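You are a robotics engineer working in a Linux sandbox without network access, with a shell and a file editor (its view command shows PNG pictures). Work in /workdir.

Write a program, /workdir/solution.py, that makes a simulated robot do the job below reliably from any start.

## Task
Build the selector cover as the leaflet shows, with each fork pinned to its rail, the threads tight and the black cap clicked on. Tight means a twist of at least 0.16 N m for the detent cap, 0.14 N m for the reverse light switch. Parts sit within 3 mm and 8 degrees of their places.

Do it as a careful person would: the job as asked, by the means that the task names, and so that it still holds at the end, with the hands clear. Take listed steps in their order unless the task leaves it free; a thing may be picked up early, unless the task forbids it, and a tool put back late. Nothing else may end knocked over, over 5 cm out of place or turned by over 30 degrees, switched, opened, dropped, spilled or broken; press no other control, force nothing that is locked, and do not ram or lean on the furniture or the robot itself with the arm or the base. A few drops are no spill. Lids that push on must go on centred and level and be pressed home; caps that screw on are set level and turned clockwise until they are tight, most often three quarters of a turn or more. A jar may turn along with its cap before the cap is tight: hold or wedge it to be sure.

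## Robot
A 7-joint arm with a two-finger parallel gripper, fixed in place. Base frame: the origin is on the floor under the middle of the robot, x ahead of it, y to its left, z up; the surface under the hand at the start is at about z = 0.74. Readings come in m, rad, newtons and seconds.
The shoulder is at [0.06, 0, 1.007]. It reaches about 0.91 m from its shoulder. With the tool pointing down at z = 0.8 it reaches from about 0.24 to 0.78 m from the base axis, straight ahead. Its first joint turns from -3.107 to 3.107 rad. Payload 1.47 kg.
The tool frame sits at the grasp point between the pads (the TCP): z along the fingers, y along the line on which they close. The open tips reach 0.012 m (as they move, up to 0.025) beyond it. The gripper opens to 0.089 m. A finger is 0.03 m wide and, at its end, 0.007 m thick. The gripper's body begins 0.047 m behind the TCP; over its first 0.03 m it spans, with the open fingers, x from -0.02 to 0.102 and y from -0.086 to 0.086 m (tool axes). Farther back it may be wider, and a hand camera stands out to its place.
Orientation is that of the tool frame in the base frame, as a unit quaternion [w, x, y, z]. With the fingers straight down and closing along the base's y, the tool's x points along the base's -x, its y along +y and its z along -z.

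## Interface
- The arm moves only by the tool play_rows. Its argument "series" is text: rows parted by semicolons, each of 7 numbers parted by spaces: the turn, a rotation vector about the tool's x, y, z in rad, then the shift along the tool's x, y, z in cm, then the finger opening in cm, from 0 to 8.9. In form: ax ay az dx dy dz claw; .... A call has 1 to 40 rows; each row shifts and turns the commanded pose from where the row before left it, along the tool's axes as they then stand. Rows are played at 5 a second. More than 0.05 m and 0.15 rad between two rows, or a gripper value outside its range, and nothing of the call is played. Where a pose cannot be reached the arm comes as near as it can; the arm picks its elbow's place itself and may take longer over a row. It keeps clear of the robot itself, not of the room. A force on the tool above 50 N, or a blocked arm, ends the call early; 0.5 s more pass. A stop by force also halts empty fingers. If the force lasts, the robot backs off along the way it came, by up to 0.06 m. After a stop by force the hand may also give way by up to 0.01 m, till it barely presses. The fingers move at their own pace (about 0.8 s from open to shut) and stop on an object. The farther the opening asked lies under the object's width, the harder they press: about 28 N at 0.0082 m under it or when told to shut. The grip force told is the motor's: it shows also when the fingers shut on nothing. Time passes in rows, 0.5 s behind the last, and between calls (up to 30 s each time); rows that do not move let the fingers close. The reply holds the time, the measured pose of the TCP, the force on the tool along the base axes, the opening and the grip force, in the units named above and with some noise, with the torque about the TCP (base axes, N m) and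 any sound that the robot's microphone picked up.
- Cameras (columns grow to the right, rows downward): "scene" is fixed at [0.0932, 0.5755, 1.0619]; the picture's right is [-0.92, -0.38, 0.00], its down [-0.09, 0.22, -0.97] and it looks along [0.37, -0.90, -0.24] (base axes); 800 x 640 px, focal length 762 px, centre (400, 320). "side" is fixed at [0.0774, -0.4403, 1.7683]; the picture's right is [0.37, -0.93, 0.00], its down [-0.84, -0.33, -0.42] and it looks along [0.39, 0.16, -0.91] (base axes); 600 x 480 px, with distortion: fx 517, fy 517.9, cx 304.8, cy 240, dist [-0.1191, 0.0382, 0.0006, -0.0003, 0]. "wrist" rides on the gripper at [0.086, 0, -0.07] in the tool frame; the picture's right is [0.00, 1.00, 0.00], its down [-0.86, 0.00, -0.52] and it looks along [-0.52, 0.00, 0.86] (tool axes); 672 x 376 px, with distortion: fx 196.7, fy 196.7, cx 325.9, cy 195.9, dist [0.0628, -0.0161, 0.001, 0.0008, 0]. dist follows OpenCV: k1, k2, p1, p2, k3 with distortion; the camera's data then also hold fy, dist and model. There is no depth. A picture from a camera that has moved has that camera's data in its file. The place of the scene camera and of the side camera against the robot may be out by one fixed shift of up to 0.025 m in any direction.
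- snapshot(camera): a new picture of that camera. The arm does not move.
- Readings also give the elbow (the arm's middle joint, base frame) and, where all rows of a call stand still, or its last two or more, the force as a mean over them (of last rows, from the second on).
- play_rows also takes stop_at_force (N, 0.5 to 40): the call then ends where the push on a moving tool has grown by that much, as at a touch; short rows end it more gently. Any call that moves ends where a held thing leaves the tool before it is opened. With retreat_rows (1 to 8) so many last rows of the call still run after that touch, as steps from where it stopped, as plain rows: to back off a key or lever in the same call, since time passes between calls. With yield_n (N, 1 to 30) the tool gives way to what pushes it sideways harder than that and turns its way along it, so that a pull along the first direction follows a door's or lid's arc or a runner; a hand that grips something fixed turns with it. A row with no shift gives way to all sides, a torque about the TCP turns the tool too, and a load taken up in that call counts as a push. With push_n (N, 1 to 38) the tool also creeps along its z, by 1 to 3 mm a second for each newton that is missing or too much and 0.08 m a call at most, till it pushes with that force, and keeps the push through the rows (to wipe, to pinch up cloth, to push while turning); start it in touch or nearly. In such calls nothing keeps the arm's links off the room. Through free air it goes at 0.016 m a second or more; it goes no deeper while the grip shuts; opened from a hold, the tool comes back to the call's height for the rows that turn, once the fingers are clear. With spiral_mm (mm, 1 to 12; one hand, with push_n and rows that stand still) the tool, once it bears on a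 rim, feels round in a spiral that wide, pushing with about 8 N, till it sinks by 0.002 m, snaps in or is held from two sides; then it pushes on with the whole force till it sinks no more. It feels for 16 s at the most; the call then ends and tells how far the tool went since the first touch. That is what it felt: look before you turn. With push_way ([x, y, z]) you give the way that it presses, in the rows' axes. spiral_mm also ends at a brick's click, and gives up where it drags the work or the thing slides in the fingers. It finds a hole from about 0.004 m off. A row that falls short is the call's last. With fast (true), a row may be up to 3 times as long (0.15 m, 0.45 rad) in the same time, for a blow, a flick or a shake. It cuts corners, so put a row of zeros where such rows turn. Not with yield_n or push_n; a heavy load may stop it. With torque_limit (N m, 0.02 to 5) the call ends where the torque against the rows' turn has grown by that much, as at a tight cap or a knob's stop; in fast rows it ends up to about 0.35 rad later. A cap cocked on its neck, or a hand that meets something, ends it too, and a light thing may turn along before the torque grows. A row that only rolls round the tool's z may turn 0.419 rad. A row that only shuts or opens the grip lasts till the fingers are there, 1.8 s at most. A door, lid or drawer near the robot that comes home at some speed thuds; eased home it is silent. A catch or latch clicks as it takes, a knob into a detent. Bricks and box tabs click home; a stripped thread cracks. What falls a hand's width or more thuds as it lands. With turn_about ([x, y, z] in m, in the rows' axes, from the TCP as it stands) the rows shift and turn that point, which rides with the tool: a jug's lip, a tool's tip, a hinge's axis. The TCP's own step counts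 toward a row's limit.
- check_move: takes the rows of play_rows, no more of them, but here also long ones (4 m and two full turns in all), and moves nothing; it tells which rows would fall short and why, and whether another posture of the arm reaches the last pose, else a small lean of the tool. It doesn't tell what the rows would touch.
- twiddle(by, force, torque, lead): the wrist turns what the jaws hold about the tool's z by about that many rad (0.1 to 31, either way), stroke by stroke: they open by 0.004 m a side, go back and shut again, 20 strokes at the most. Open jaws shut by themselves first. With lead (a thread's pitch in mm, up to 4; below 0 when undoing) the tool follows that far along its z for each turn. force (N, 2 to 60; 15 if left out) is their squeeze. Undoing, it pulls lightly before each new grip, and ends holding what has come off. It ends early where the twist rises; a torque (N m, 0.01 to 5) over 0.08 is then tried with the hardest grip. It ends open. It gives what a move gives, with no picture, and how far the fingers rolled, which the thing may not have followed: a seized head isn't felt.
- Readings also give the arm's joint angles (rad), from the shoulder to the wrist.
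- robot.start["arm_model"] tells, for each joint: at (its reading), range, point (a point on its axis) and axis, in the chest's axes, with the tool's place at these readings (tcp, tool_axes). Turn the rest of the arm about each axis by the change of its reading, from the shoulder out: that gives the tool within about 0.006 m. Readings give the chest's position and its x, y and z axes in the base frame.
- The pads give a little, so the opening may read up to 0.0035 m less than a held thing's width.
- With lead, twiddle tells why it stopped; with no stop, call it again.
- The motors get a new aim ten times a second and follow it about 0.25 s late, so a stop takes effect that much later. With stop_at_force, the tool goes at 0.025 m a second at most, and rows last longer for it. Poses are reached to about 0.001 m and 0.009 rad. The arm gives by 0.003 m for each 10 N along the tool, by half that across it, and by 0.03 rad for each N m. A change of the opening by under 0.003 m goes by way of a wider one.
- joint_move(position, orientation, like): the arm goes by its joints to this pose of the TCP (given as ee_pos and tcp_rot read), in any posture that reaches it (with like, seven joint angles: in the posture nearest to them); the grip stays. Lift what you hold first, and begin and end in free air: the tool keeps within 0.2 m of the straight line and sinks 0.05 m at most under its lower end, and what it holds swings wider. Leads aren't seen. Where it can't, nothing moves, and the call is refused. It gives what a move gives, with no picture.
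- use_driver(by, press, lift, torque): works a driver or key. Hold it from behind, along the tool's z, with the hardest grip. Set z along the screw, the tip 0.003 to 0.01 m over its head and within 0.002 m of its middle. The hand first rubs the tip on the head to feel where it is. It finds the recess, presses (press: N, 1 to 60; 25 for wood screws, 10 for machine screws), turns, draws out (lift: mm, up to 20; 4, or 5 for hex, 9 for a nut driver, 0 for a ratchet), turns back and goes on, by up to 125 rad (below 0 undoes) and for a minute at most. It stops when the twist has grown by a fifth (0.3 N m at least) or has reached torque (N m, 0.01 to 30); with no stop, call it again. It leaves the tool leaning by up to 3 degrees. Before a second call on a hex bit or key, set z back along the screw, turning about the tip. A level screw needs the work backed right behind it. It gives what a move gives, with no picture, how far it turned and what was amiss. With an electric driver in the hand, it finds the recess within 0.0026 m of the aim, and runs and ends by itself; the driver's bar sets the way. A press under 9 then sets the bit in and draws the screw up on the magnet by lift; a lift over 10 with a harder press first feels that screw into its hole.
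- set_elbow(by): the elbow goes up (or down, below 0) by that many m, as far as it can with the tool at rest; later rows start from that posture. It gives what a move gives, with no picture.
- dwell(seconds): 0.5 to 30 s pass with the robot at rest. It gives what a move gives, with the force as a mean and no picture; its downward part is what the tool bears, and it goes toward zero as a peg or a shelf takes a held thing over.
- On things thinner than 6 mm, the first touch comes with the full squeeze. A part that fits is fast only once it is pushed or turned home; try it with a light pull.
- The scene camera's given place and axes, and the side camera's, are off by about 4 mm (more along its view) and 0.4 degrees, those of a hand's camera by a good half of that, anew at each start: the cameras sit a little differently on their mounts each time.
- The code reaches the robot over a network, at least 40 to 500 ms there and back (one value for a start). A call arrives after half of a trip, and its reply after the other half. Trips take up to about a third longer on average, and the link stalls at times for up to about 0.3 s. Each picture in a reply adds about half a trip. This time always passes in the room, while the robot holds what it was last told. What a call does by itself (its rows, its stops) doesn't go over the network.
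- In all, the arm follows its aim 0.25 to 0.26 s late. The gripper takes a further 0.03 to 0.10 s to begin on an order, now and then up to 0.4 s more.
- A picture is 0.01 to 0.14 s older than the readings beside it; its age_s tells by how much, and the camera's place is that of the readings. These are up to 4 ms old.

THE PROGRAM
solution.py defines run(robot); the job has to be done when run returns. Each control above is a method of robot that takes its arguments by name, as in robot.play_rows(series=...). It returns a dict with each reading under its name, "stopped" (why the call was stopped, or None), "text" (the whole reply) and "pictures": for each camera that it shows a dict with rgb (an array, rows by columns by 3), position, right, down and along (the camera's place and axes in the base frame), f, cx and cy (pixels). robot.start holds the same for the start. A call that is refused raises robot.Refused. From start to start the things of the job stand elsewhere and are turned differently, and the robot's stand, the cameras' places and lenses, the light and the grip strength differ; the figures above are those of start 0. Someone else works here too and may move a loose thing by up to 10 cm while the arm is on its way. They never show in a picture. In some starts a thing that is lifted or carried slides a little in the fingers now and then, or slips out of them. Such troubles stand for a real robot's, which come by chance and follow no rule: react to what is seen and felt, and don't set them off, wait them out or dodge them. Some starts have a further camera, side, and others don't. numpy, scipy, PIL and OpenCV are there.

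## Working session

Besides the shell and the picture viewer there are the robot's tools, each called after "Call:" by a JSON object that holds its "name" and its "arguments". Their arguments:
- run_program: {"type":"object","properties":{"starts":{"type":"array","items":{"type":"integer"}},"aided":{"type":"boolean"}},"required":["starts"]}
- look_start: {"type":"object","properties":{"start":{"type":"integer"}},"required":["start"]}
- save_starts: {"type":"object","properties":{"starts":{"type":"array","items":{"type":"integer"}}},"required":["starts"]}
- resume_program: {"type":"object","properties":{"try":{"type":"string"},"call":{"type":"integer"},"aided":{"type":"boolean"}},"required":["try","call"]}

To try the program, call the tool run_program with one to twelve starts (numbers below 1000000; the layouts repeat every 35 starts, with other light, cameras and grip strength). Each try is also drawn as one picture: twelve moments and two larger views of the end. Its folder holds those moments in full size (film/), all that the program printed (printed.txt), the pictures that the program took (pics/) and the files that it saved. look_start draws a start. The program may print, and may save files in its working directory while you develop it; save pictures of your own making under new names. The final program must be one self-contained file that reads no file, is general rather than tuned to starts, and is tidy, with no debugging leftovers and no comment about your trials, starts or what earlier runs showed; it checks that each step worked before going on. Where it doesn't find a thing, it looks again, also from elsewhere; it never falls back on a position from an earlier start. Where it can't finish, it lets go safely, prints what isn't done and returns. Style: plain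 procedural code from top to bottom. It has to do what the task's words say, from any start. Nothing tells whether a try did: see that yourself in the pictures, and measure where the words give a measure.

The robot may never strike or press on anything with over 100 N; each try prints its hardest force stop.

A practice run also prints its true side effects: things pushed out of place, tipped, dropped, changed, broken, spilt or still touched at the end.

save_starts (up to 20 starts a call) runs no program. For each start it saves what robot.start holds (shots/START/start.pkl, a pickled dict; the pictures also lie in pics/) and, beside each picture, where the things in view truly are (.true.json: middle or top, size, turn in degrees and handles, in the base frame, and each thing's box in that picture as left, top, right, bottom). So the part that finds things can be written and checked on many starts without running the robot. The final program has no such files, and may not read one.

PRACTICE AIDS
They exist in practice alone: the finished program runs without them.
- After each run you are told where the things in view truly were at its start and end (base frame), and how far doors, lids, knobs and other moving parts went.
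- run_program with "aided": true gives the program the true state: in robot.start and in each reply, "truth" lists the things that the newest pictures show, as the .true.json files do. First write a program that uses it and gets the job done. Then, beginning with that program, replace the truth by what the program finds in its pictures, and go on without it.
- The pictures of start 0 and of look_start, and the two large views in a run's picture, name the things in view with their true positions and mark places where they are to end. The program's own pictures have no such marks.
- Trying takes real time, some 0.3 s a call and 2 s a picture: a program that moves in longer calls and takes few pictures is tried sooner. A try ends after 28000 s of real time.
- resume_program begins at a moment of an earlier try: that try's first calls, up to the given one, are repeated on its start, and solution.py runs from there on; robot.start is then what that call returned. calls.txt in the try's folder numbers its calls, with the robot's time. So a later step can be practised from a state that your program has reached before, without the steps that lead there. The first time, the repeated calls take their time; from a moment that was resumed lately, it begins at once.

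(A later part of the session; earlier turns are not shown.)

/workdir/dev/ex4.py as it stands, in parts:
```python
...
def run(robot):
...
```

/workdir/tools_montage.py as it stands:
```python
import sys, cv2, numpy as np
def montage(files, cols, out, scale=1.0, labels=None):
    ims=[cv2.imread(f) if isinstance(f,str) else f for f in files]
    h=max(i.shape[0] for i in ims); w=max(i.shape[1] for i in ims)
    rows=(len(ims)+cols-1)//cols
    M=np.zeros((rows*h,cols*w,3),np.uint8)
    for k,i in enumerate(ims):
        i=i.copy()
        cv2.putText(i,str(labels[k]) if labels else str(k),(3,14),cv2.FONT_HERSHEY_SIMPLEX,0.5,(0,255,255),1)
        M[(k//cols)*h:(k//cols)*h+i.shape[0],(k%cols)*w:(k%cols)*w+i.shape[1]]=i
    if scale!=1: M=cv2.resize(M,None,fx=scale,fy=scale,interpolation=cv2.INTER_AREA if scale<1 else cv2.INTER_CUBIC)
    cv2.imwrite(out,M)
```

Call:
{"name": "run_program", "arguments": {"starts": [0,1,3,8,12,13,15,17,22,28,32,33], "aided": true}}

```text
start 0: the program ran to its end; ended at 81 s after 58 calls; force stops 0; side effects: none; picture: runs/008_start0/film.png
truly, at the start (base frame, m): selector cover middle [0.524, -0.335, 0.771], turned -94.0 degrees; big shift fork middle [0.374, 0.118, 0.771], turned 179.0 degrees; selector rail middle [0.392, -0.044, 0.758], turned -177.0 degrees; fork pin middle [0.276, 0.034, 0.747], turned -2.0 degrees; detent plunger middle [0.417, -0.405, 0.759], turned -94.0 degrees; detent spring middle [0.361, 0.08, 0.745], turned -180.0 degrees; small shift fork middle [0.397, -0.458, 0.768], turned 12.0 degrees; selector rail middle [0.477, -0.623, 0.758], turned 32.0 degrees; fork pin middle [0.361, -0.389, 0.757], turned -102.0 degrees; detent plunger middle [0.598, -0.59, 0.759],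 turned -85.0 degrees; detent spring middle [0.271, -0.334, 0.748], turned 165.0 degrees; interlock plunger middle [0.589, -0.046, 0.747], turned 62.0 degrees; detent cap middle [0.291, -0.217, 0.759], turned -177.0 degrees; detent cap middle [0.5, -0.497, 0.769], turned -38.0 degrees; reverse light switch middle [0.292, -0.395, 0.76], turned 119.0 degrees; breather cap middle [0.38, -0.35, 0.747], turned 86.0 degrees
truly, at the end (base frame, m): selector cover middle [0.524, -0.335, 0.771], turned -94.0 degrees; big shift fork middle [0.374, 0.118, 0.771], turned 179.0 degrees; selector rail middle [0.392, -0.044, 0.758], turned -177.0 degrees; fork pin middle [0.276, 0.034, 0.747], turned -2.0 degrees; detent plunger middle [0.417, -0.405, 0.759], turned -94.0 degrees; detent spring middle [0.361, 0.08, 0.745], turned -180.0 degrees; small shift fork middle [0.397, -0.458, 0.768], turned 12.0 degrees; selector rail middle [0.477, -0.623, 0.758], turned 32.0 degrees; fork pin middle [0.361, -0.389, 0.757], turned -102.0 degrees; detent plunger middle [0.598, -0.59, 0.759], turned -85.0 degrees; detent spring middle [0.271, -0.334, 0.748], turned 165.0 degrees; interlock plunger middle [0.589, -0.046, 0.747], turned 62.0 degrees; detent cap middle [0.291, -0.217, 0.759], turned -177.0 degrees; detent cap middle [0.5, -0.497, 0.769], turned -38.0 degrees; reverse light switch middle [0.292, -0.395, 0.76], turned 119.0 degrees; breather cap middle [0.38, -0.35, 0.747], turned 86.0 degrees
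vm 2 80 1

start 1: the program ran to its end; ended at 73 s after 58 calls; force stops 0; side effects: none; picture: runs/008_start1/film.png
truly, at the start (base frame, m): selector cover middle [0.517, 0.172, 0.771], turned 54.0 degrees; big shift fork middle [0.453, 0.385, 0.781], turned 123.0 degrees; selector rail middle [0.355, 0.527, 0.754], turned 122.0 degrees; fork pin middle [0.343, 0.097, 0.757], turned -63.0 degrees; detent plunger middle [0.186, 0.306, 0.759], turned -151.0 degrees; detent spring middle [0.339, 0.397, 0.758], turned -124.0 degrees; small shift fork middle [0.643, 0.296, 0.768], turned 41.0 degrees; selector rail middle [0.716, -0.106, 0.757], turned -115.0 degrees; fork pin middle [0.859, 0.039, 0.757], turned -54.0 degrees; detent plunger middle [0.583, 0.05, 0.759], turned -131.0 degrees; detent spring middle [0.637, -0.134, 0.748], turned 26.0 degrees; interlock plunger middle [0.225, 0.253, 0.747], turned 108.0 degrees; detent cap middle [0.158, 0.433, 0.759], turned -150.0 degrees; detent cap middle [0.504, -0.015, 0.759], turned -55.0 degrees; reverse light switch middle [0.803, 0.141, 0.76], turned -114.0 degrees; breather cap middle [0.832, 0.085, 0.747], turned 103.0 degrees
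truly, at the end (base frame, m): selector cover middle [0.517, 0.172, 0.771], turned 54.0 degrees; big shift fork middle [0.453, 0.385, 0.781], turned 123.0 degrees; selector rail middle [0.355, 0.527, 0.754], turned 122.0 degrees; fork pin middle [0.343, 0.097, 0.757], turned -63.0 degrees; detent plunger middle [0.186, 0.306, 0.759], turned -151.0 degrees; detent spring middle [0.339, 0.397, 0.758], turned -124.0 degrees; small shift fork middle [0.643, 0.296, 0.768], turned 41.0 degrees; selector rail middle [0.716, -0.106, 0.757], turned -115.0 degrees; fork pin middle [0.859, 0.039, 0.757], turned -54.0 degrees; detent plunger middle [0.583, 0.05, 0.759], turned -131.0 degrees; detent spring middle [0.637, -0.134, 0.748], turned 26.0 degrees; interlock plunger middle [0.225, 0.253, 0.747], turned 108.0 degrees; detent cap middle [0.158, 0.433, 0.759], turned -150.0 degrees; detent cap middle [0.504, -0.015, 0.759], turned -55.0 degrees; reverse light switch middle [0.803, 0.141, 0.76], turned -114.0 degrees; breather cap middle [0.832, 0.085, 0.747], turned 103.0 degrees
vm 2 78 1

start 3: the program ran to its end; ended at 75 s after 58 calls; force stops 0; side effects: none; picture: runs/008_start3/film.png
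truly, at the start (base frame, m): selector cover middle [0.648, 0.217, 0.771], turned 48.0 degrees; big shift fork middle [0.575, 0.431, 0.761], turned 70.0 degrees; selector rail middle [0.258, 0.523, 0.753], turned 52.0 degrees; fork pin middle [0.535, 0.453, 0.757], turned 99.0 degrees; detent plunger middle [0.318, 0.223, 0.759], turned -140.0 degrees; detent spring middle [0.47, 0.081, 0.748], turned -158.0 degrees; small shift fork middle [0.688, -0.156, 0.768], turned 69.0 degrees; selector rail middle [0.886, -0.176, 0.752], turned -140.0 degrees; fork pin middle [0.781, 0.152, 0.757], turned 126.0 degrees; detent plunger middle [0.496, 0.152, 0.759], turned -26.0 degrees; detent spring middle [0.703, -0.045, 0.758], turned -62.0 degrees; interlock plunger middle [0.266, 0.269, 0.747], turned 67.0 degrees; detent cap middle [0.43, 0.191, 0.759], turned 169.0 degrees; detent cap middle [0.575, 0.022, 0.759], turned -140.0 degrees; reverse light switch middle [0.617, -0.05, 0.76], turned 103.0 degrees; breather cap middle [0.866, 0.093, 0.747], turned 123.0 degrees
truly, at the end (base frame, m): selector cover middle [0.648, 0.217, 0.771], turned 48.0 degrees; big shift fork middle [0.575, 0.431, 0.761], turned 70.0 degrees; selector rail middle [0.258, 0.523, 0.753], turned 52.0 degrees; fork pin middle [0.535, 0.453, 0.757], turned 99.0 degrees; detent plunger middle [0.318, 0.223, 0.759], turned -140.0 degrees; detent spring middle [0.47, 0.081, 0.748], turned -158.0 degrees; small shift fork middle [0.688, -0.156, 0.768], turned 69.0 degrees; selector rail middle [0.886, -0.176, 0.752], turned -140.0 degrees; fork pin middle [0.781, 0.152, 0.757], turned 126.0 degrees; detent plunger middle [0.496, 0.152, 0.759], turned -26.0 degrees; detent spring middle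 [0.703, -0.045, 0.758], turned -62.0 degrees; interlock plunger middle [0.266, 0.269, 0.747], turned 67.0 degrees; detent cap middle [0.43, 0.191, 0.759], turned 169.0 degrees; detent cap middle [0.575, 0.022, 0.759], turned -140.0 degrees; reverse light switch middle [0.617, -0.05, 0.76], turned 103.0 degrees; breather cap middle [0.866, 0.093, 0.747], turned 123.0 degrees
vm 2 77 1

start 8: the program ran to its end; ended at 78 s after 59 calls; force stops 0; side effects: none; picture: runs/008_start8/film.png
truly, at the start (base frame, m): selector cover middle [0.536, 0.281, 0.771], turned -45.0 degrees; big shift fork middle [0.416, 0.334, 0.77], turned -121.0 degrees; selector rail middle [0.416, 0.515, 0.748], turned 84.0 degrees; fork pin middle [0.462, 0.431, 0.757], turned 87.0 degrees; detent plunger middle [0.203, 0.291, 0.759], turned -160.0 degrees; detent spring middle [0.279, 0.277, 0.758], turned 87.0 degrees; small shift fork middle [0.489, -0.012, 0.768], turned -145.0 degrees; selector rail middle [0.628, -0.074, 0.758], turned -145.0 degrees; fork pin middle [0.724, 0.102, 0.756], turned -149.0 degrees; detent plunger middle [0.682, 0.23, 0.759], turned 115.0 degrees; detent spring middle [0.466, 0.168, 0.748], turned -83.0 degrees; interlock plunger middle [0.173, 0.374, 0.757], turned 142.0 degrees; detent cap middle [0.387, 0.152, 0.759], turned -90.0 degrees; detent cap middle [0.45, 0.047, 0.759], turned 56.0 degrees; reverse light switch middle [0.657, 0.171, 0.77], turned 9.0 degrees; breather cap middle [0.762, -0.104, 0.747], turned -128.0 degrees
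truly, at the end (base frame, m): selector cover middle [0.536, 0.281, 0.771], turned -45.0 degrees; big shift fork middle [0.416, 0.334, 0.77], turned -121.0 degrees; selector rail middle [0.416, 0.515, 0.748], turned 84.0 degrees; fork pin middle [0.462, 0.431, 0.757], turned 87.0 degrees; detent plunger middle [0.203, 0.291, 0.759], turned -160.0 degrees; detent spring middle [0.279, 0.277, 0.758], turned 87.0 degrees; small shift fork middle [0.489, -0.012, 0.768], turned -145.0 degrees; selector rail middle [0.628, -0.074, 0.758], turned -145.0 degrees; fork pin middle [0.724, 0.102, 0.756], turned -149.0 degrees; detent plunger middle [0.682, 0.23, 0.759], turned 115.0 degrees; detent spring middle [0.466, 0.168, 0.748], turned -83.0 degrees; interlock plunger middle [0.173, 0.374, 0.757], turned 142.0 degrees; detent cap middle [0.387, 0.152, 0.759], turned -90.0 degrees; detent cap middle [0.45, 0.047, 0.759], turned 56.0 degrees; reverse light switch middle [0.657, 0.171, 0.77], turned 9.0 degrees; breather cap middle [0.762, -0.104, 0.747], turned -128.0 degrees
vm 2 81 1

start 12: the program ran to its end; ended at 88 s after 59 calls; force stops 0; side effects: none; picture: runs/008_start12/film.png
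truly, at the start (base frame, m): selector cover middle [0.534, 0.224, 0.771], turned -139.0 degrees; big shift fork middle [0.743, 0.274, 0.771], turned 130.0 degrees; selector rail middle [0.306, 0.362, 0.754], turned -140.0 degrees; fork pin middle [0.581, 0.119, 0.757], turned 59.0 degrees; detent plunger middle [0.216, 0.475, 0.759], turned 159.0 degrees; detent spring middle [0.452, 0.439, 0.758], turned 75.0 degrees; small shift fork middle [0.552, 0.047, 0.768], turned -21.0 degrees; selector rail middle [0.673, -0.055, 0.748], turned 44.0 degrees; fork pin middle [0.726, -0.043, 0.756], turned -150.0 degrees; detent plunger middle [0.795, -0.013, 0.769], turned -15.0 degrees; detent spring middle [0.688, 0.306, 0.748], turned 139.0 degrees; interlock plunger middle [0.339, 0.247, 0.747], turned 165.0 degrees; detent cap middle [0.575, 0.491, 0.759], turned -125.0 degrees; detent cap middle [0.663, 0.349, 0.759], turned -92.0 degrees; reverse light switch middle [0.904, 0.172, 0.76], turned 148.0 degrees; breather cap middle [0.605, 0.103, 0.748], turned -112.0 degrees
truly, at the end (base frame, m): selector cover middle [0.534, 0.224, 0.771], turned -139.0 degrees; big shift fork middle [0.743, 0.274, 0.771], turned 130.0 degrees; selector rail middle [0.306, 0.362, 0.754], turned -140.0 degrees; fork pin middle [0.581, 0.119, 0.757], turned 59.0 degrees; detent plunger middle [0.216, 0.475, 0.759], turned 159.0 degrees; detent spring middle [0.452, 0.439, 0.758], turned 75.0 degrees; small shift fork middle [0.552, 0.047, 0.768], turned -21.0 degrees; selector rail middle [0.673, -0.055, 0.748], turned 44.0 degrees; fork pin middle [0.726, -0.043, 0.756], turned -150.0 degrees; detent plunger middle [0.795, -0.013, 0.769], turned -15.0 degrees; detent spring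 middle [0.688, 0.306, 0.748], turned 139.0 degrees; interlock plunger middle [0.339, 0.247, 0.747], turned 165.0 degrees; detent cap middle [0.575, 0.491, 0.759], turned -125.0 degrees; detent cap middle [0.663, 0.349, 0.759], turned -92.0 degrees; reverse light switch middle [0.904, 0.172, 0.76], turned 148.0 degrees; breather cap middle [0.605, 0.103, 0.748], turned -112.0 degrees
vm 2 78 1

start 13: the program ran to its end; ended at 69 s after 58 calls; force stops 0; side effects: none; picture: runs/008_start13/film.png
truly, at the start (base frame, m): selector cover middle [0.571, 0.317, 0.771], turned -45.0 degrees; big shift fork middle [0.497, 0.419, 0.771], turned -133.0 degrees; selector rail middle [0.316, 0.245, 0.748], turned 70.0 degrees; fork pin middle [0.283, 0.434, 0.756], turned -26.0 degrees; detent plunger middle [0.473, 0.245, 0.759], turned 83.0 degrees; detent spring middle [0.407, 0.443, 0.758], turned -47.0 degrees; small shift fork middle [0.785, 0.211, 0.768], turned 32.0 degrees; selector rail middle [0.801, -0.077, 0.748], turned -121.0 degrees; fork pin middle [0.598, -0.003, 0.752], turned 131.0 degrees; detent plunger middle [0.516, 0.229, 0.759], turned 161.0 degrees; detent spring middle [0.443, 0.111, 0.748], turned 86.0 degrees; interlock plunger middle [0.381, 0.483, 0.757], turned -48.0 degrees; detent cap middle [0.361, 0.434, 0.769], turned -161.0 degrees; detent cap middle [0.696, -0.013, 0.769], turned -112.0 degrees; reverse light switch middle [0.815, 0.159, 0.752], turned 142.0 degrees; breather cap middle [0.593, 0.153, 0.747], turned 132.0 degrees
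truly, at the end (base frame, m): selector cover middle [0.571, 0.317, 0.771], turned -45.0 degrees; big shift fork middle [0.497, 0.419, 0.771], turned -133.0 degrees; selector rail middle [0.316, 0.245, 0.748], turned 70.0 degrees; fork pin middle [0.283, 0.434, 0.756], turned -26.0 degrees; detent plunger middle [0.473, 0.245, 0.759], turned 83.0 degrees; detent spring middle [0.407, 0.443, 0.758], turned -47.0 degrees; small shift fork middle [0.785, 0.211, 0.768], turned 32.0 degrees; selector rail middle [0.801, -0.077, 0.748], turned -121.0 degrees; fork pin middle [0.598, -0.003, 0.752], turned 131.0 degrees; detent plunger middle [0.516, 0.229, 0.759], turned 161.0 degrees; detent spring middle [0.443, 0.111, 0.748], turned 86.0 degrees; interlock plunger middle [0.381, 0.483, 0.757], turned -48.0 degrees; detent cap middle [0.361, 0.434, 0.769], turned -161.0 degrees; detent cap middle [0.696, -0.013, 0.769], turned -112.0 degrees; reverse light switch middle [0.815, 0.159, 0.752], turned 142.0 degrees; breather cap middle [0.593, 0.153, 0.747], turned 132.0 degrees
vm 2 73 1

start 15: the program ran to its end; ended at 83 s after 59 calls; force stops 0; side effects: none; picture: runs/008_start15/film.png
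truly, at the start (base frame, m): selector cover middle [0.28, 0.528, 0.771], turned 0.0 degrees; big shift fork middle [0.283, 0.403, 0.771], turned -160.0 degrees; selector rail middle [-0.018, 0.382, 0.761], turned 10.0 degrees; fork pin middle [0.148, 0.266, 0.757], turned -130.0 degrees; detent plunger middle [-0.17, 0.427, 0.759], turned 49.0 degrees; detent spring middle [0.033, 0.498, 0.758], turned -90.0 degrees; small shift fork middle [0.291, 0.318, 0.768], turned 116.0 degrees; selector rail middle [0.634, 0.447, 0.763], turned 3.0 degrees; fork pin middle [0.546, 0.318, 0.757], turned 16.0 degrees; detent plunger middle [0.51, 0.584, 0.746], turned 4.0 degrees; detent spring middle [0.546, 0.401, 0.758], turned 9.0 degrees; interlock plunger middle [0.125, 0.453, 0.757], turned 48.0 degrees; detent cap middle [0.106, 0.333, 0.769], turned -84.0 degrees; detent cap middle [0.541, 0.484, 0.769], turned 95.0 degrees; reverse light switch middle [0.443, 0.288, 0.752], turned 3.0 degrees; breather cap middle [0.642, 0.321, 0.752], turned 115.0 degrees
truly, at the end (base frame, m): selector cover middle [0.28, 0.528, 0.771], turned 0.0 degrees; big shift fork middle [0.283, 0.403, 0.771], turned -160.0 degrees; selector rail middle [-0.018, 0.382, 0.761], turned 10.0 degrees; fork pin middle [0.148, 0.266, 0.757], turned -130.0 degrees; detent plunger middle [-0.17, 0.427, 0.759], turned 49.0 degrees; detent spring middle [0.033, 0.498, 0.758], turned -90.0 degrees; small shift fork middle [0.291, 0.318, 0.768], turned 116.0 degrees; selector rail middle [0.634, 0.447, 0.763], turned 3.0 degrees; fork pin middle [0.546, 0.318, 0.757], turned 16.0 degrees; detent plunger middle [0.51, 0.584, 0.746], turned 4.0 degrees; detent spring middle [0.546, 0.401, 0.758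], turned 9.0 degrees; interlock plunger middle [0.125, 0.453, 0.757], turned 48.0 degrees; detent cap middle [0.106, 0.333, 0.769], turned -84.0 degrees; detent cap middle [0.541, 0.484, 0.769], turned 95.0 degrees; reverse light switch middle [0.443, 0.288, 0.752], turned 3.0 degrees; breather cap middle [0.642, 0.321, 0.752], turned 115.0 degrees
vm 2 87 1

start 17: the program ran to its end; ended at 94 s after 59 calls; force stops 0; side effects: none; picture: runs/008_start17/film.png
truly, at the start (base frame, m): selector cover middle [0.325, 0.434, 0.771], turned 63.0 degrees; big shift fork middle [0.25, 0.641, 0.781], turned 89.0 degrees; selector rail middle [0.015, 0.595, 0.757], turned -16.0 degrees; fork pin middle [0.152, 0.384, 0.757], turned -18.0 degrees; detent plunger middle [0.11, 0.491, 0.769], turned -85.0 degrees; detent spring middle [-0.023, 0.718, 0.748], turned 58.0 degrees; small shift fork middle [0.591, 0.365, 0.773], turned -83.0 degrees; selector rail middle [0.51, 0.114, 0.756], turned -17.0 degrees; fork pin middle [0.677, 0.311, 0.757], turned 78.0 degrees; detent plunger middle [0.622, 0.165, 0.769], turned 95.0 degrees; detent spring middle [0.659, 0.15, 0.748], turned 3.0 degrees; interlock plunger middle [0.136, 0.705, 0.757], turned 128.0 degrees; detent cap middle [0.226, 0.743, 0.754], turned 136.0 degrees; detent cap middle [0.563, 0.253, 0.769], turned 73.0 degrees; reverse light switch middle [0.404, 0.272, 0.77], turned 22.0 degrees; breather cap middle [0.645, 0.338, 0.747], turned 129.0 degrees
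truly, at the end (base frame, m): selector cover middle [0.325, 0.434, 0.771], turned 63.0 degrees; big shift fork middle [0.25, 0.641, 0.781], turned 89.0 degrees; selector rail middle [0.015, 0.595, 0.757], turned -16.0 degrees; fork pin middle [0.152, 0.384, 0.757], turned -18.0 degrees; detent plunger middle [0.11, 0.491, 0.769], turned -85.0 degrees; detent spring middle [-0.023, 0.718, 0.748], turned 58.0 degrees; small shift fork middle [0.591, 0.365, 0.773], turned -83.0 degrees; selector rail middle [0.51, 0.114, 0.756], turned -17.0 degrees; fork pin middle [0.677, 0.311, 0.757], turned 78.0 degrees; detent plunger middle [0.622, 0.165, 0.769], turned 95.0 degrees; detent spring middle [0.659, 0.15, 0.748], turned 3.0 degrees; interlock plunger middle [0.136, 0.705, 0.757], turned 128.0 degrees; detent cap middle [0.226, 0.743, 0.754], turned 136.0 degrees; detent cap middle [0.563, 0.253, 0.769], turned 73.0 degrees; reverse light switch middle [0.404, 0.272, 0.77], turned 22.0 degrees; breather cap middle [0.645, 0.338, 0.747], turned 129.0 degrees
vm 2 86 1

start 22: the program ran to its end; ended at 67 s after 58 calls; force stops 0; side effects: none; picture: runs/008_start22/film.png
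truly, at the start (base frame, m): selector cover middle [0.465, -0.129, 0.771], turned 50.0 degrees; big shift fork middle [0.592, 0.073, 0.771], turned 119.0 degrees; selector rail middle [0.331, 0.159, 0.757], turned -93.0 degrees; fork pin middle [0.331, 0.072, 0.756], turned -102.0 degrees; detent plunger middle [0.366, 0.038, 0.769], turned -90.0 degrees; detent spring middle [0.275, -0.052, 0.748], turned 112.0 degrees; small shift fork middle [0.594, -0.435, 0.768], turned 78.0 degrees; selector rail middle [0.481, -0.434, 0.762], turned 106.0 degrees; fork pin middle [0.328, -0.438, 0.756], turned 15.0 degrees; detent plunger middle [0.301, -0.224, 0.759], turned -78.0 degrees; detent spring middle [0.627, -0.263, 0.748], turned -67.0 degrees; interlock plunger middle [0.395, 0.312, 0.747], turned -61.0 degrees; detent cap middle [0.44, 0.148, 0.769], turned -94.0 degrees; detent cap middle [0.593, -0.356, 0.754], turned -99.0 degrees; reverse light switch middle [0.291, -0.477, 0.76], turned -142.0 degrees; breather cap middle [0.33, -0.392, 0.757], turned 102.0 degrees
truly, at the end (base frame, m): selector cover middle [0.465, -0.129, 0.771], turned 50.0 degrees; big shift fork middle [0.592, 0.073, 0.771], turned 119.0 degrees; selector rail middle [0.331, 0.159, 0.757], turned -93.0 degrees; fork pin middle [0.331, 0.072, 0.756], turned -102.0 degrees; detent plunger middle [0.366, 0.038, 0.769], turned -90.0 degrees; detent spring middle [0.275, -0.052, 0.748], turned 112.0 degrees; small shift fork middle [0.594, -0.435, 0.768], turned 78.0 degrees; selector rail middle [0.481, -0.434, 0.762], turned 106.0 degrees; fork pin middle [0.328, -0.438, 0.756], turned 15.0 degrees; detent plunger middle [0.301, -0.224, 0.759], turned -78.0 degrees; detent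 spring middle [0.627, -0.263, 0.748], turned -67.0 degrees; interlock plunger middle [0.395, 0.312, 0.747], turned -61.0 degrees; detent cap middle [0.44, 0.148, 0.769], turned -94.0 degrees; detent cap middle [0.593, -0.356, 0.754], turned -99.0 degrees; reverse light switch middle [0.291, -0.477, 0.76], turned -142.0 degrees; breather cap middle [0.33, -0.392, 0.757], turned 102.0 degrees
vm 2 78 1

start 28: the program ran to its end; ended at 98 s after 58 calls; force stops 0; side effects: none; picture: runs/008_start28/film.png
truly, at the start (base frame, m): selector cover middle [0.689, 0.216, 0.771], turned -130.0 degrees; big shift fork middle [0.531, 0.437, 0.771], turned 114.0 degrees; selector rail middle [0.279, 0.236, 0.748], turned -130.0 degrees; fork pin middle [0.493, 0.209, 0.757], turned -104.0 degrees; detent plunger middle [0.269, 0.454, 0.759], turned 124.0 degrees; detent spring middle [0.415, 0.504, 0.758], turned -112.0 degrees; small shift fork middle [0.625, -0.056, 0.773], turned 133.0 degrees; selector rail middle [0.824, 0.05, 0.758], turned 75.0 degrees; fork pin middle [0.634, 0.045, 0.757], turned -179.0 degrees; detent plunger middle [0.536, 0.058, 0.759], turned 104.0 degrees; detent spring middle [0.692, -0.059, 0.758], turned 149.0 degrees; interlock plunger middle [0.47, 0.264, 0.75], turned -65.0 degrees; detent cap middle [0.383, 0.143, 0.759], turned 117.0 degrees; detent cap middle [0.877, -0.165, 0.759], turned 146.0 degrees; reverse light switch middle [0.557, -0.041, 0.76], turned -150.0 degrees; breather cap middle [0.569, 0.122, 0.747], turned 36.0 degrees
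truly, at the end (base frame, m): selector cover middle [0.689, 0.216, 0.771], turned -130.0 degrees; big shift fork middle [0.531, 0.437, 0.771], turned 114.0 degrees; selector rail middle [0.279, 0.236, 0.748], turned -130.0 degrees; fork pin middle [0.493, 0.209, 0.757], turned -104.0 degrees; detent plunger middle [0.269, 0.454, 0.759], turned 124.0 degrees; detent spring middle [0.415, 0.504, 0.758], turned -112.0 degrees; small shift fork middle [0.625, -0.056, 0.773], turned 133.0 degrees; selector rail middle [0.824, 0.05, 0.758], turned 75.0 degrees; fork pin middle [0.634, 0.045, 0.757], turned -179.0 degrees; detent plunger middle [0.536, 0.058, 0.759], turned 104.0 degrees; detent spring middle [0.692, -0.059, 0.758], turned 149.0 degrees; interlock plunger middle [0.47, 0.264, 0.75], turned -65.0 degrees; detent cap middle [0.383, 0.143, 0.759], turned 117.0 degrees; detent cap middle [0.877, -0.165, 0.759], turned 146.0 degrees; reverse light switch middle [0.557, -0.041, 0.76], turned -150.0 degrees; breather cap middle [0.569, 0.122, 0.747], turned 36.0 degrees
vm 2 90 1

start 32: the program ran to its end; ended at 80 s after 59 calls; force stops 0; side effects: none; picture: runs/008_start32/film.png
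truly, at the start (base frame, m): selector cover middle [0.607, 0.352, 0.771], turned -45.0 degrees; big shift fork middle [0.442, 0.509, 0.781], turned -152.0 degrees; selector rail middle [0.179, 0.579, 0.748], turned 103.0 degrees; fork pin middle [0.296, 0.505, 0.756], turned 12.0 degrees; detent plunger middle [0.422, 0.245, 0.759], turned -12.0 degrees; detent spring middle [0.506, 0.504, 0.748], turned 38.0 degrees; small shift fork middle [0.54, 0.255, 0.768], turned -81.0 degrees; selector rail middle [0.725, -0.055, 0.756], turned 92.0 degrees; fork pin middle [0.853, 0.154, 0.757], turned 115.0 degrees; detent plunger middle [0.82, -0.035, 0.759], turned 134.0 degrees; detent spring middle [0.817, 0.248, 0.748], turned -74.0 degrees; interlock plunger middle [0.475, 0.407, 0.747], turned 44.0 degrees; detent cap middle [0.392, 0.303, 0.759], turned -96.0 degrees; detent cap middle [0.784, 0.054, 0.769], turned -22.0 degrees; reverse light switch middle [0.726, 0.202, 0.77], turned 7.0 degrees; breather cap middle [0.523, 0.121, 0.747], turned 114.0 degrees
truly, at the end (base frame, m): selector cover middle [0.607, 0.352, 0.771], turned -45.0 degrees; big shift fork middle [0.442, 0.509, 0.781], turned -152.0 degrees; selector rail middle [0.179, 0.579, 0.748], turned 103.0 degrees; fork pin middle [0.296, 0.505, 0.756], turned 12.0 degrees; detent plunger middle [0.422, 0.245, 0.759], turned -12.0 degrees; detent spring middle [0.506, 0.504, 0.748], turned 38.0 degrees; small shift fork middle [0.592, 0.178, 0.768], turned -90.0 degrees; selector rail middle [0.725, -0.055, 0.756], turned 92.0 degrees; fork pin middle [0.853, 0.154, 0.757], turned 115.0 degrees; detent plunger middle [0.82, -0.035, 0.759], turned 134.0 degrees; detent spring middle [0.817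, 0.248, 0.748], turned -74.0 degrees; interlock plunger middle [0.475, 0.407, 0.747], turned 44.0 degrees; detent cap middle [0.392, 0.303, 0.759], turned -96.0 degrees; detent cap middle [0.784, 0.054, 0.769], turned -22.0 degrees; reverse light switch middle [0.726, 0.202, 0.77], turned 7.0 degrees; breather cap middle [0.523, 0.121, 0.747], turned 114.0 degrees
vm 2 79 1

start 33: the program ran to its end; ended at 94 s after 61 calls; force stops 0; side effects: none; picture: runs/008_start33/film.png
truly, at the start (base frame, m): selector cover middle [0.535, 0.345, 0.771], turned 121.0 degrees; big shift fork middle [0.433, 0.195, 0.771], turned -84.0 degrees; selector rail middle [0.13, 0.545, 0.754], turned 41.0 degrees; fork pin middle [0.312, 0.493, 0.756], turned 67.0 degrees; detent plunger middle [0.161, 0.337, 0.759], turned -93.0 degrees; detent spring middle [0.105, 0.376, 0.748], turned -71.0 degrees; small shift fork middle [0.415, 0.075, 0.768], turned 15.0 degrees; selector rail middle [0.631, -0.116, 0.748], turned 99.0 degrees; fork pin middle [0.549, 0.02, 0.756], turned -140.0 degrees; detent plunger middle [0.479, 0.137, 0.759], turned -51.0 degrees; detent spring middle [0.686, 0.259, 0.748], turned 50.0 degrees; interlock plunger middle [0.243, 0.496, 0.757], turned -60.0 degrees; detent cap middle [0.322, 0.565, 0.759], turned 24.0 degrees; detent cap middle [0.492, 0.066, 0.769], turned -40.0 degrees; reverse light switch middle [0.4, 0.138, 0.76], turned -153.0 degrees; breather cap middle [0.686, 0.184, 0.747], turned 9.0 degrees
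truly, at the end (base frame, m): selector cover middle [0.535, 0.345, 0.771], turned 121.0 degrees; big shift fork middle [0.433, 0.195, 0.771], turned -84.0 degrees; selector rail middle [0.13, 0.545, 0.754], turned 41.0 degrees; fork pin middle [0.312, 0.493, 0.756], turned 67.0 degrees; detent plunger middle [0.161, 0.337, 0.759], turned -93.0 degrees; detent spring middle [0.105, 0.376, 0.748], turned -71.0 degrees; small shift fork middle [0.415, 0.075, 0.768], turned 15.0 degrees; selector rail middle [0.631, -0.116, 0.748], turned 99.0 degrees; fork pin middle [0.549, 0.02, 0.756], turned -140.0 degrees; detent plunger middle [0.479, 0.137, 0.759], turned -51.0 degrees; detent spring middle [0.686, 0.259, 0.748], turned 50.0 degrees; interlock plunger middle [0.243, 0.496, 0.757], turned -60.0 degrees; detent cap middle [0.322, 0.565, 0.759], turned 24.0 degrees; detent cap middle [0.492, 0.066, 0.769], turned -40.0 degrees; reverse light switch middle [0.4, 0.138, 0.76], turned -153.0 degrees; breather cap middle [0.686, 0.184, 0.747], turned 9.0 degrees
vm 2 89 1
```

```bash
cd /workdir; ls runs; df -h . | tail -1
```

```text
003_start1
004_start0
005_start0
006_start0
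007_start0
007_start34
007_start6
008_start0
008_start1
008_start12
008_start13
008_start15
008_start17
008_start22
008_start28
008_start3
008_start32
008_start33
008_start8
/dev/vda        252G  2.0G   80G   3% /
```

```bash
cd /workdir
python3 -c "
from tools_montage import *
import glob
f=sorted(glob.glob('runs/008_start33/pics/*wrist.png'))[1:]
montage([f[i] for i in (2,3,4,7,9,11,15,17,19,22,24,26)],3,'tmp/m1.png',0.95)
"
```

```text
(no output)
```

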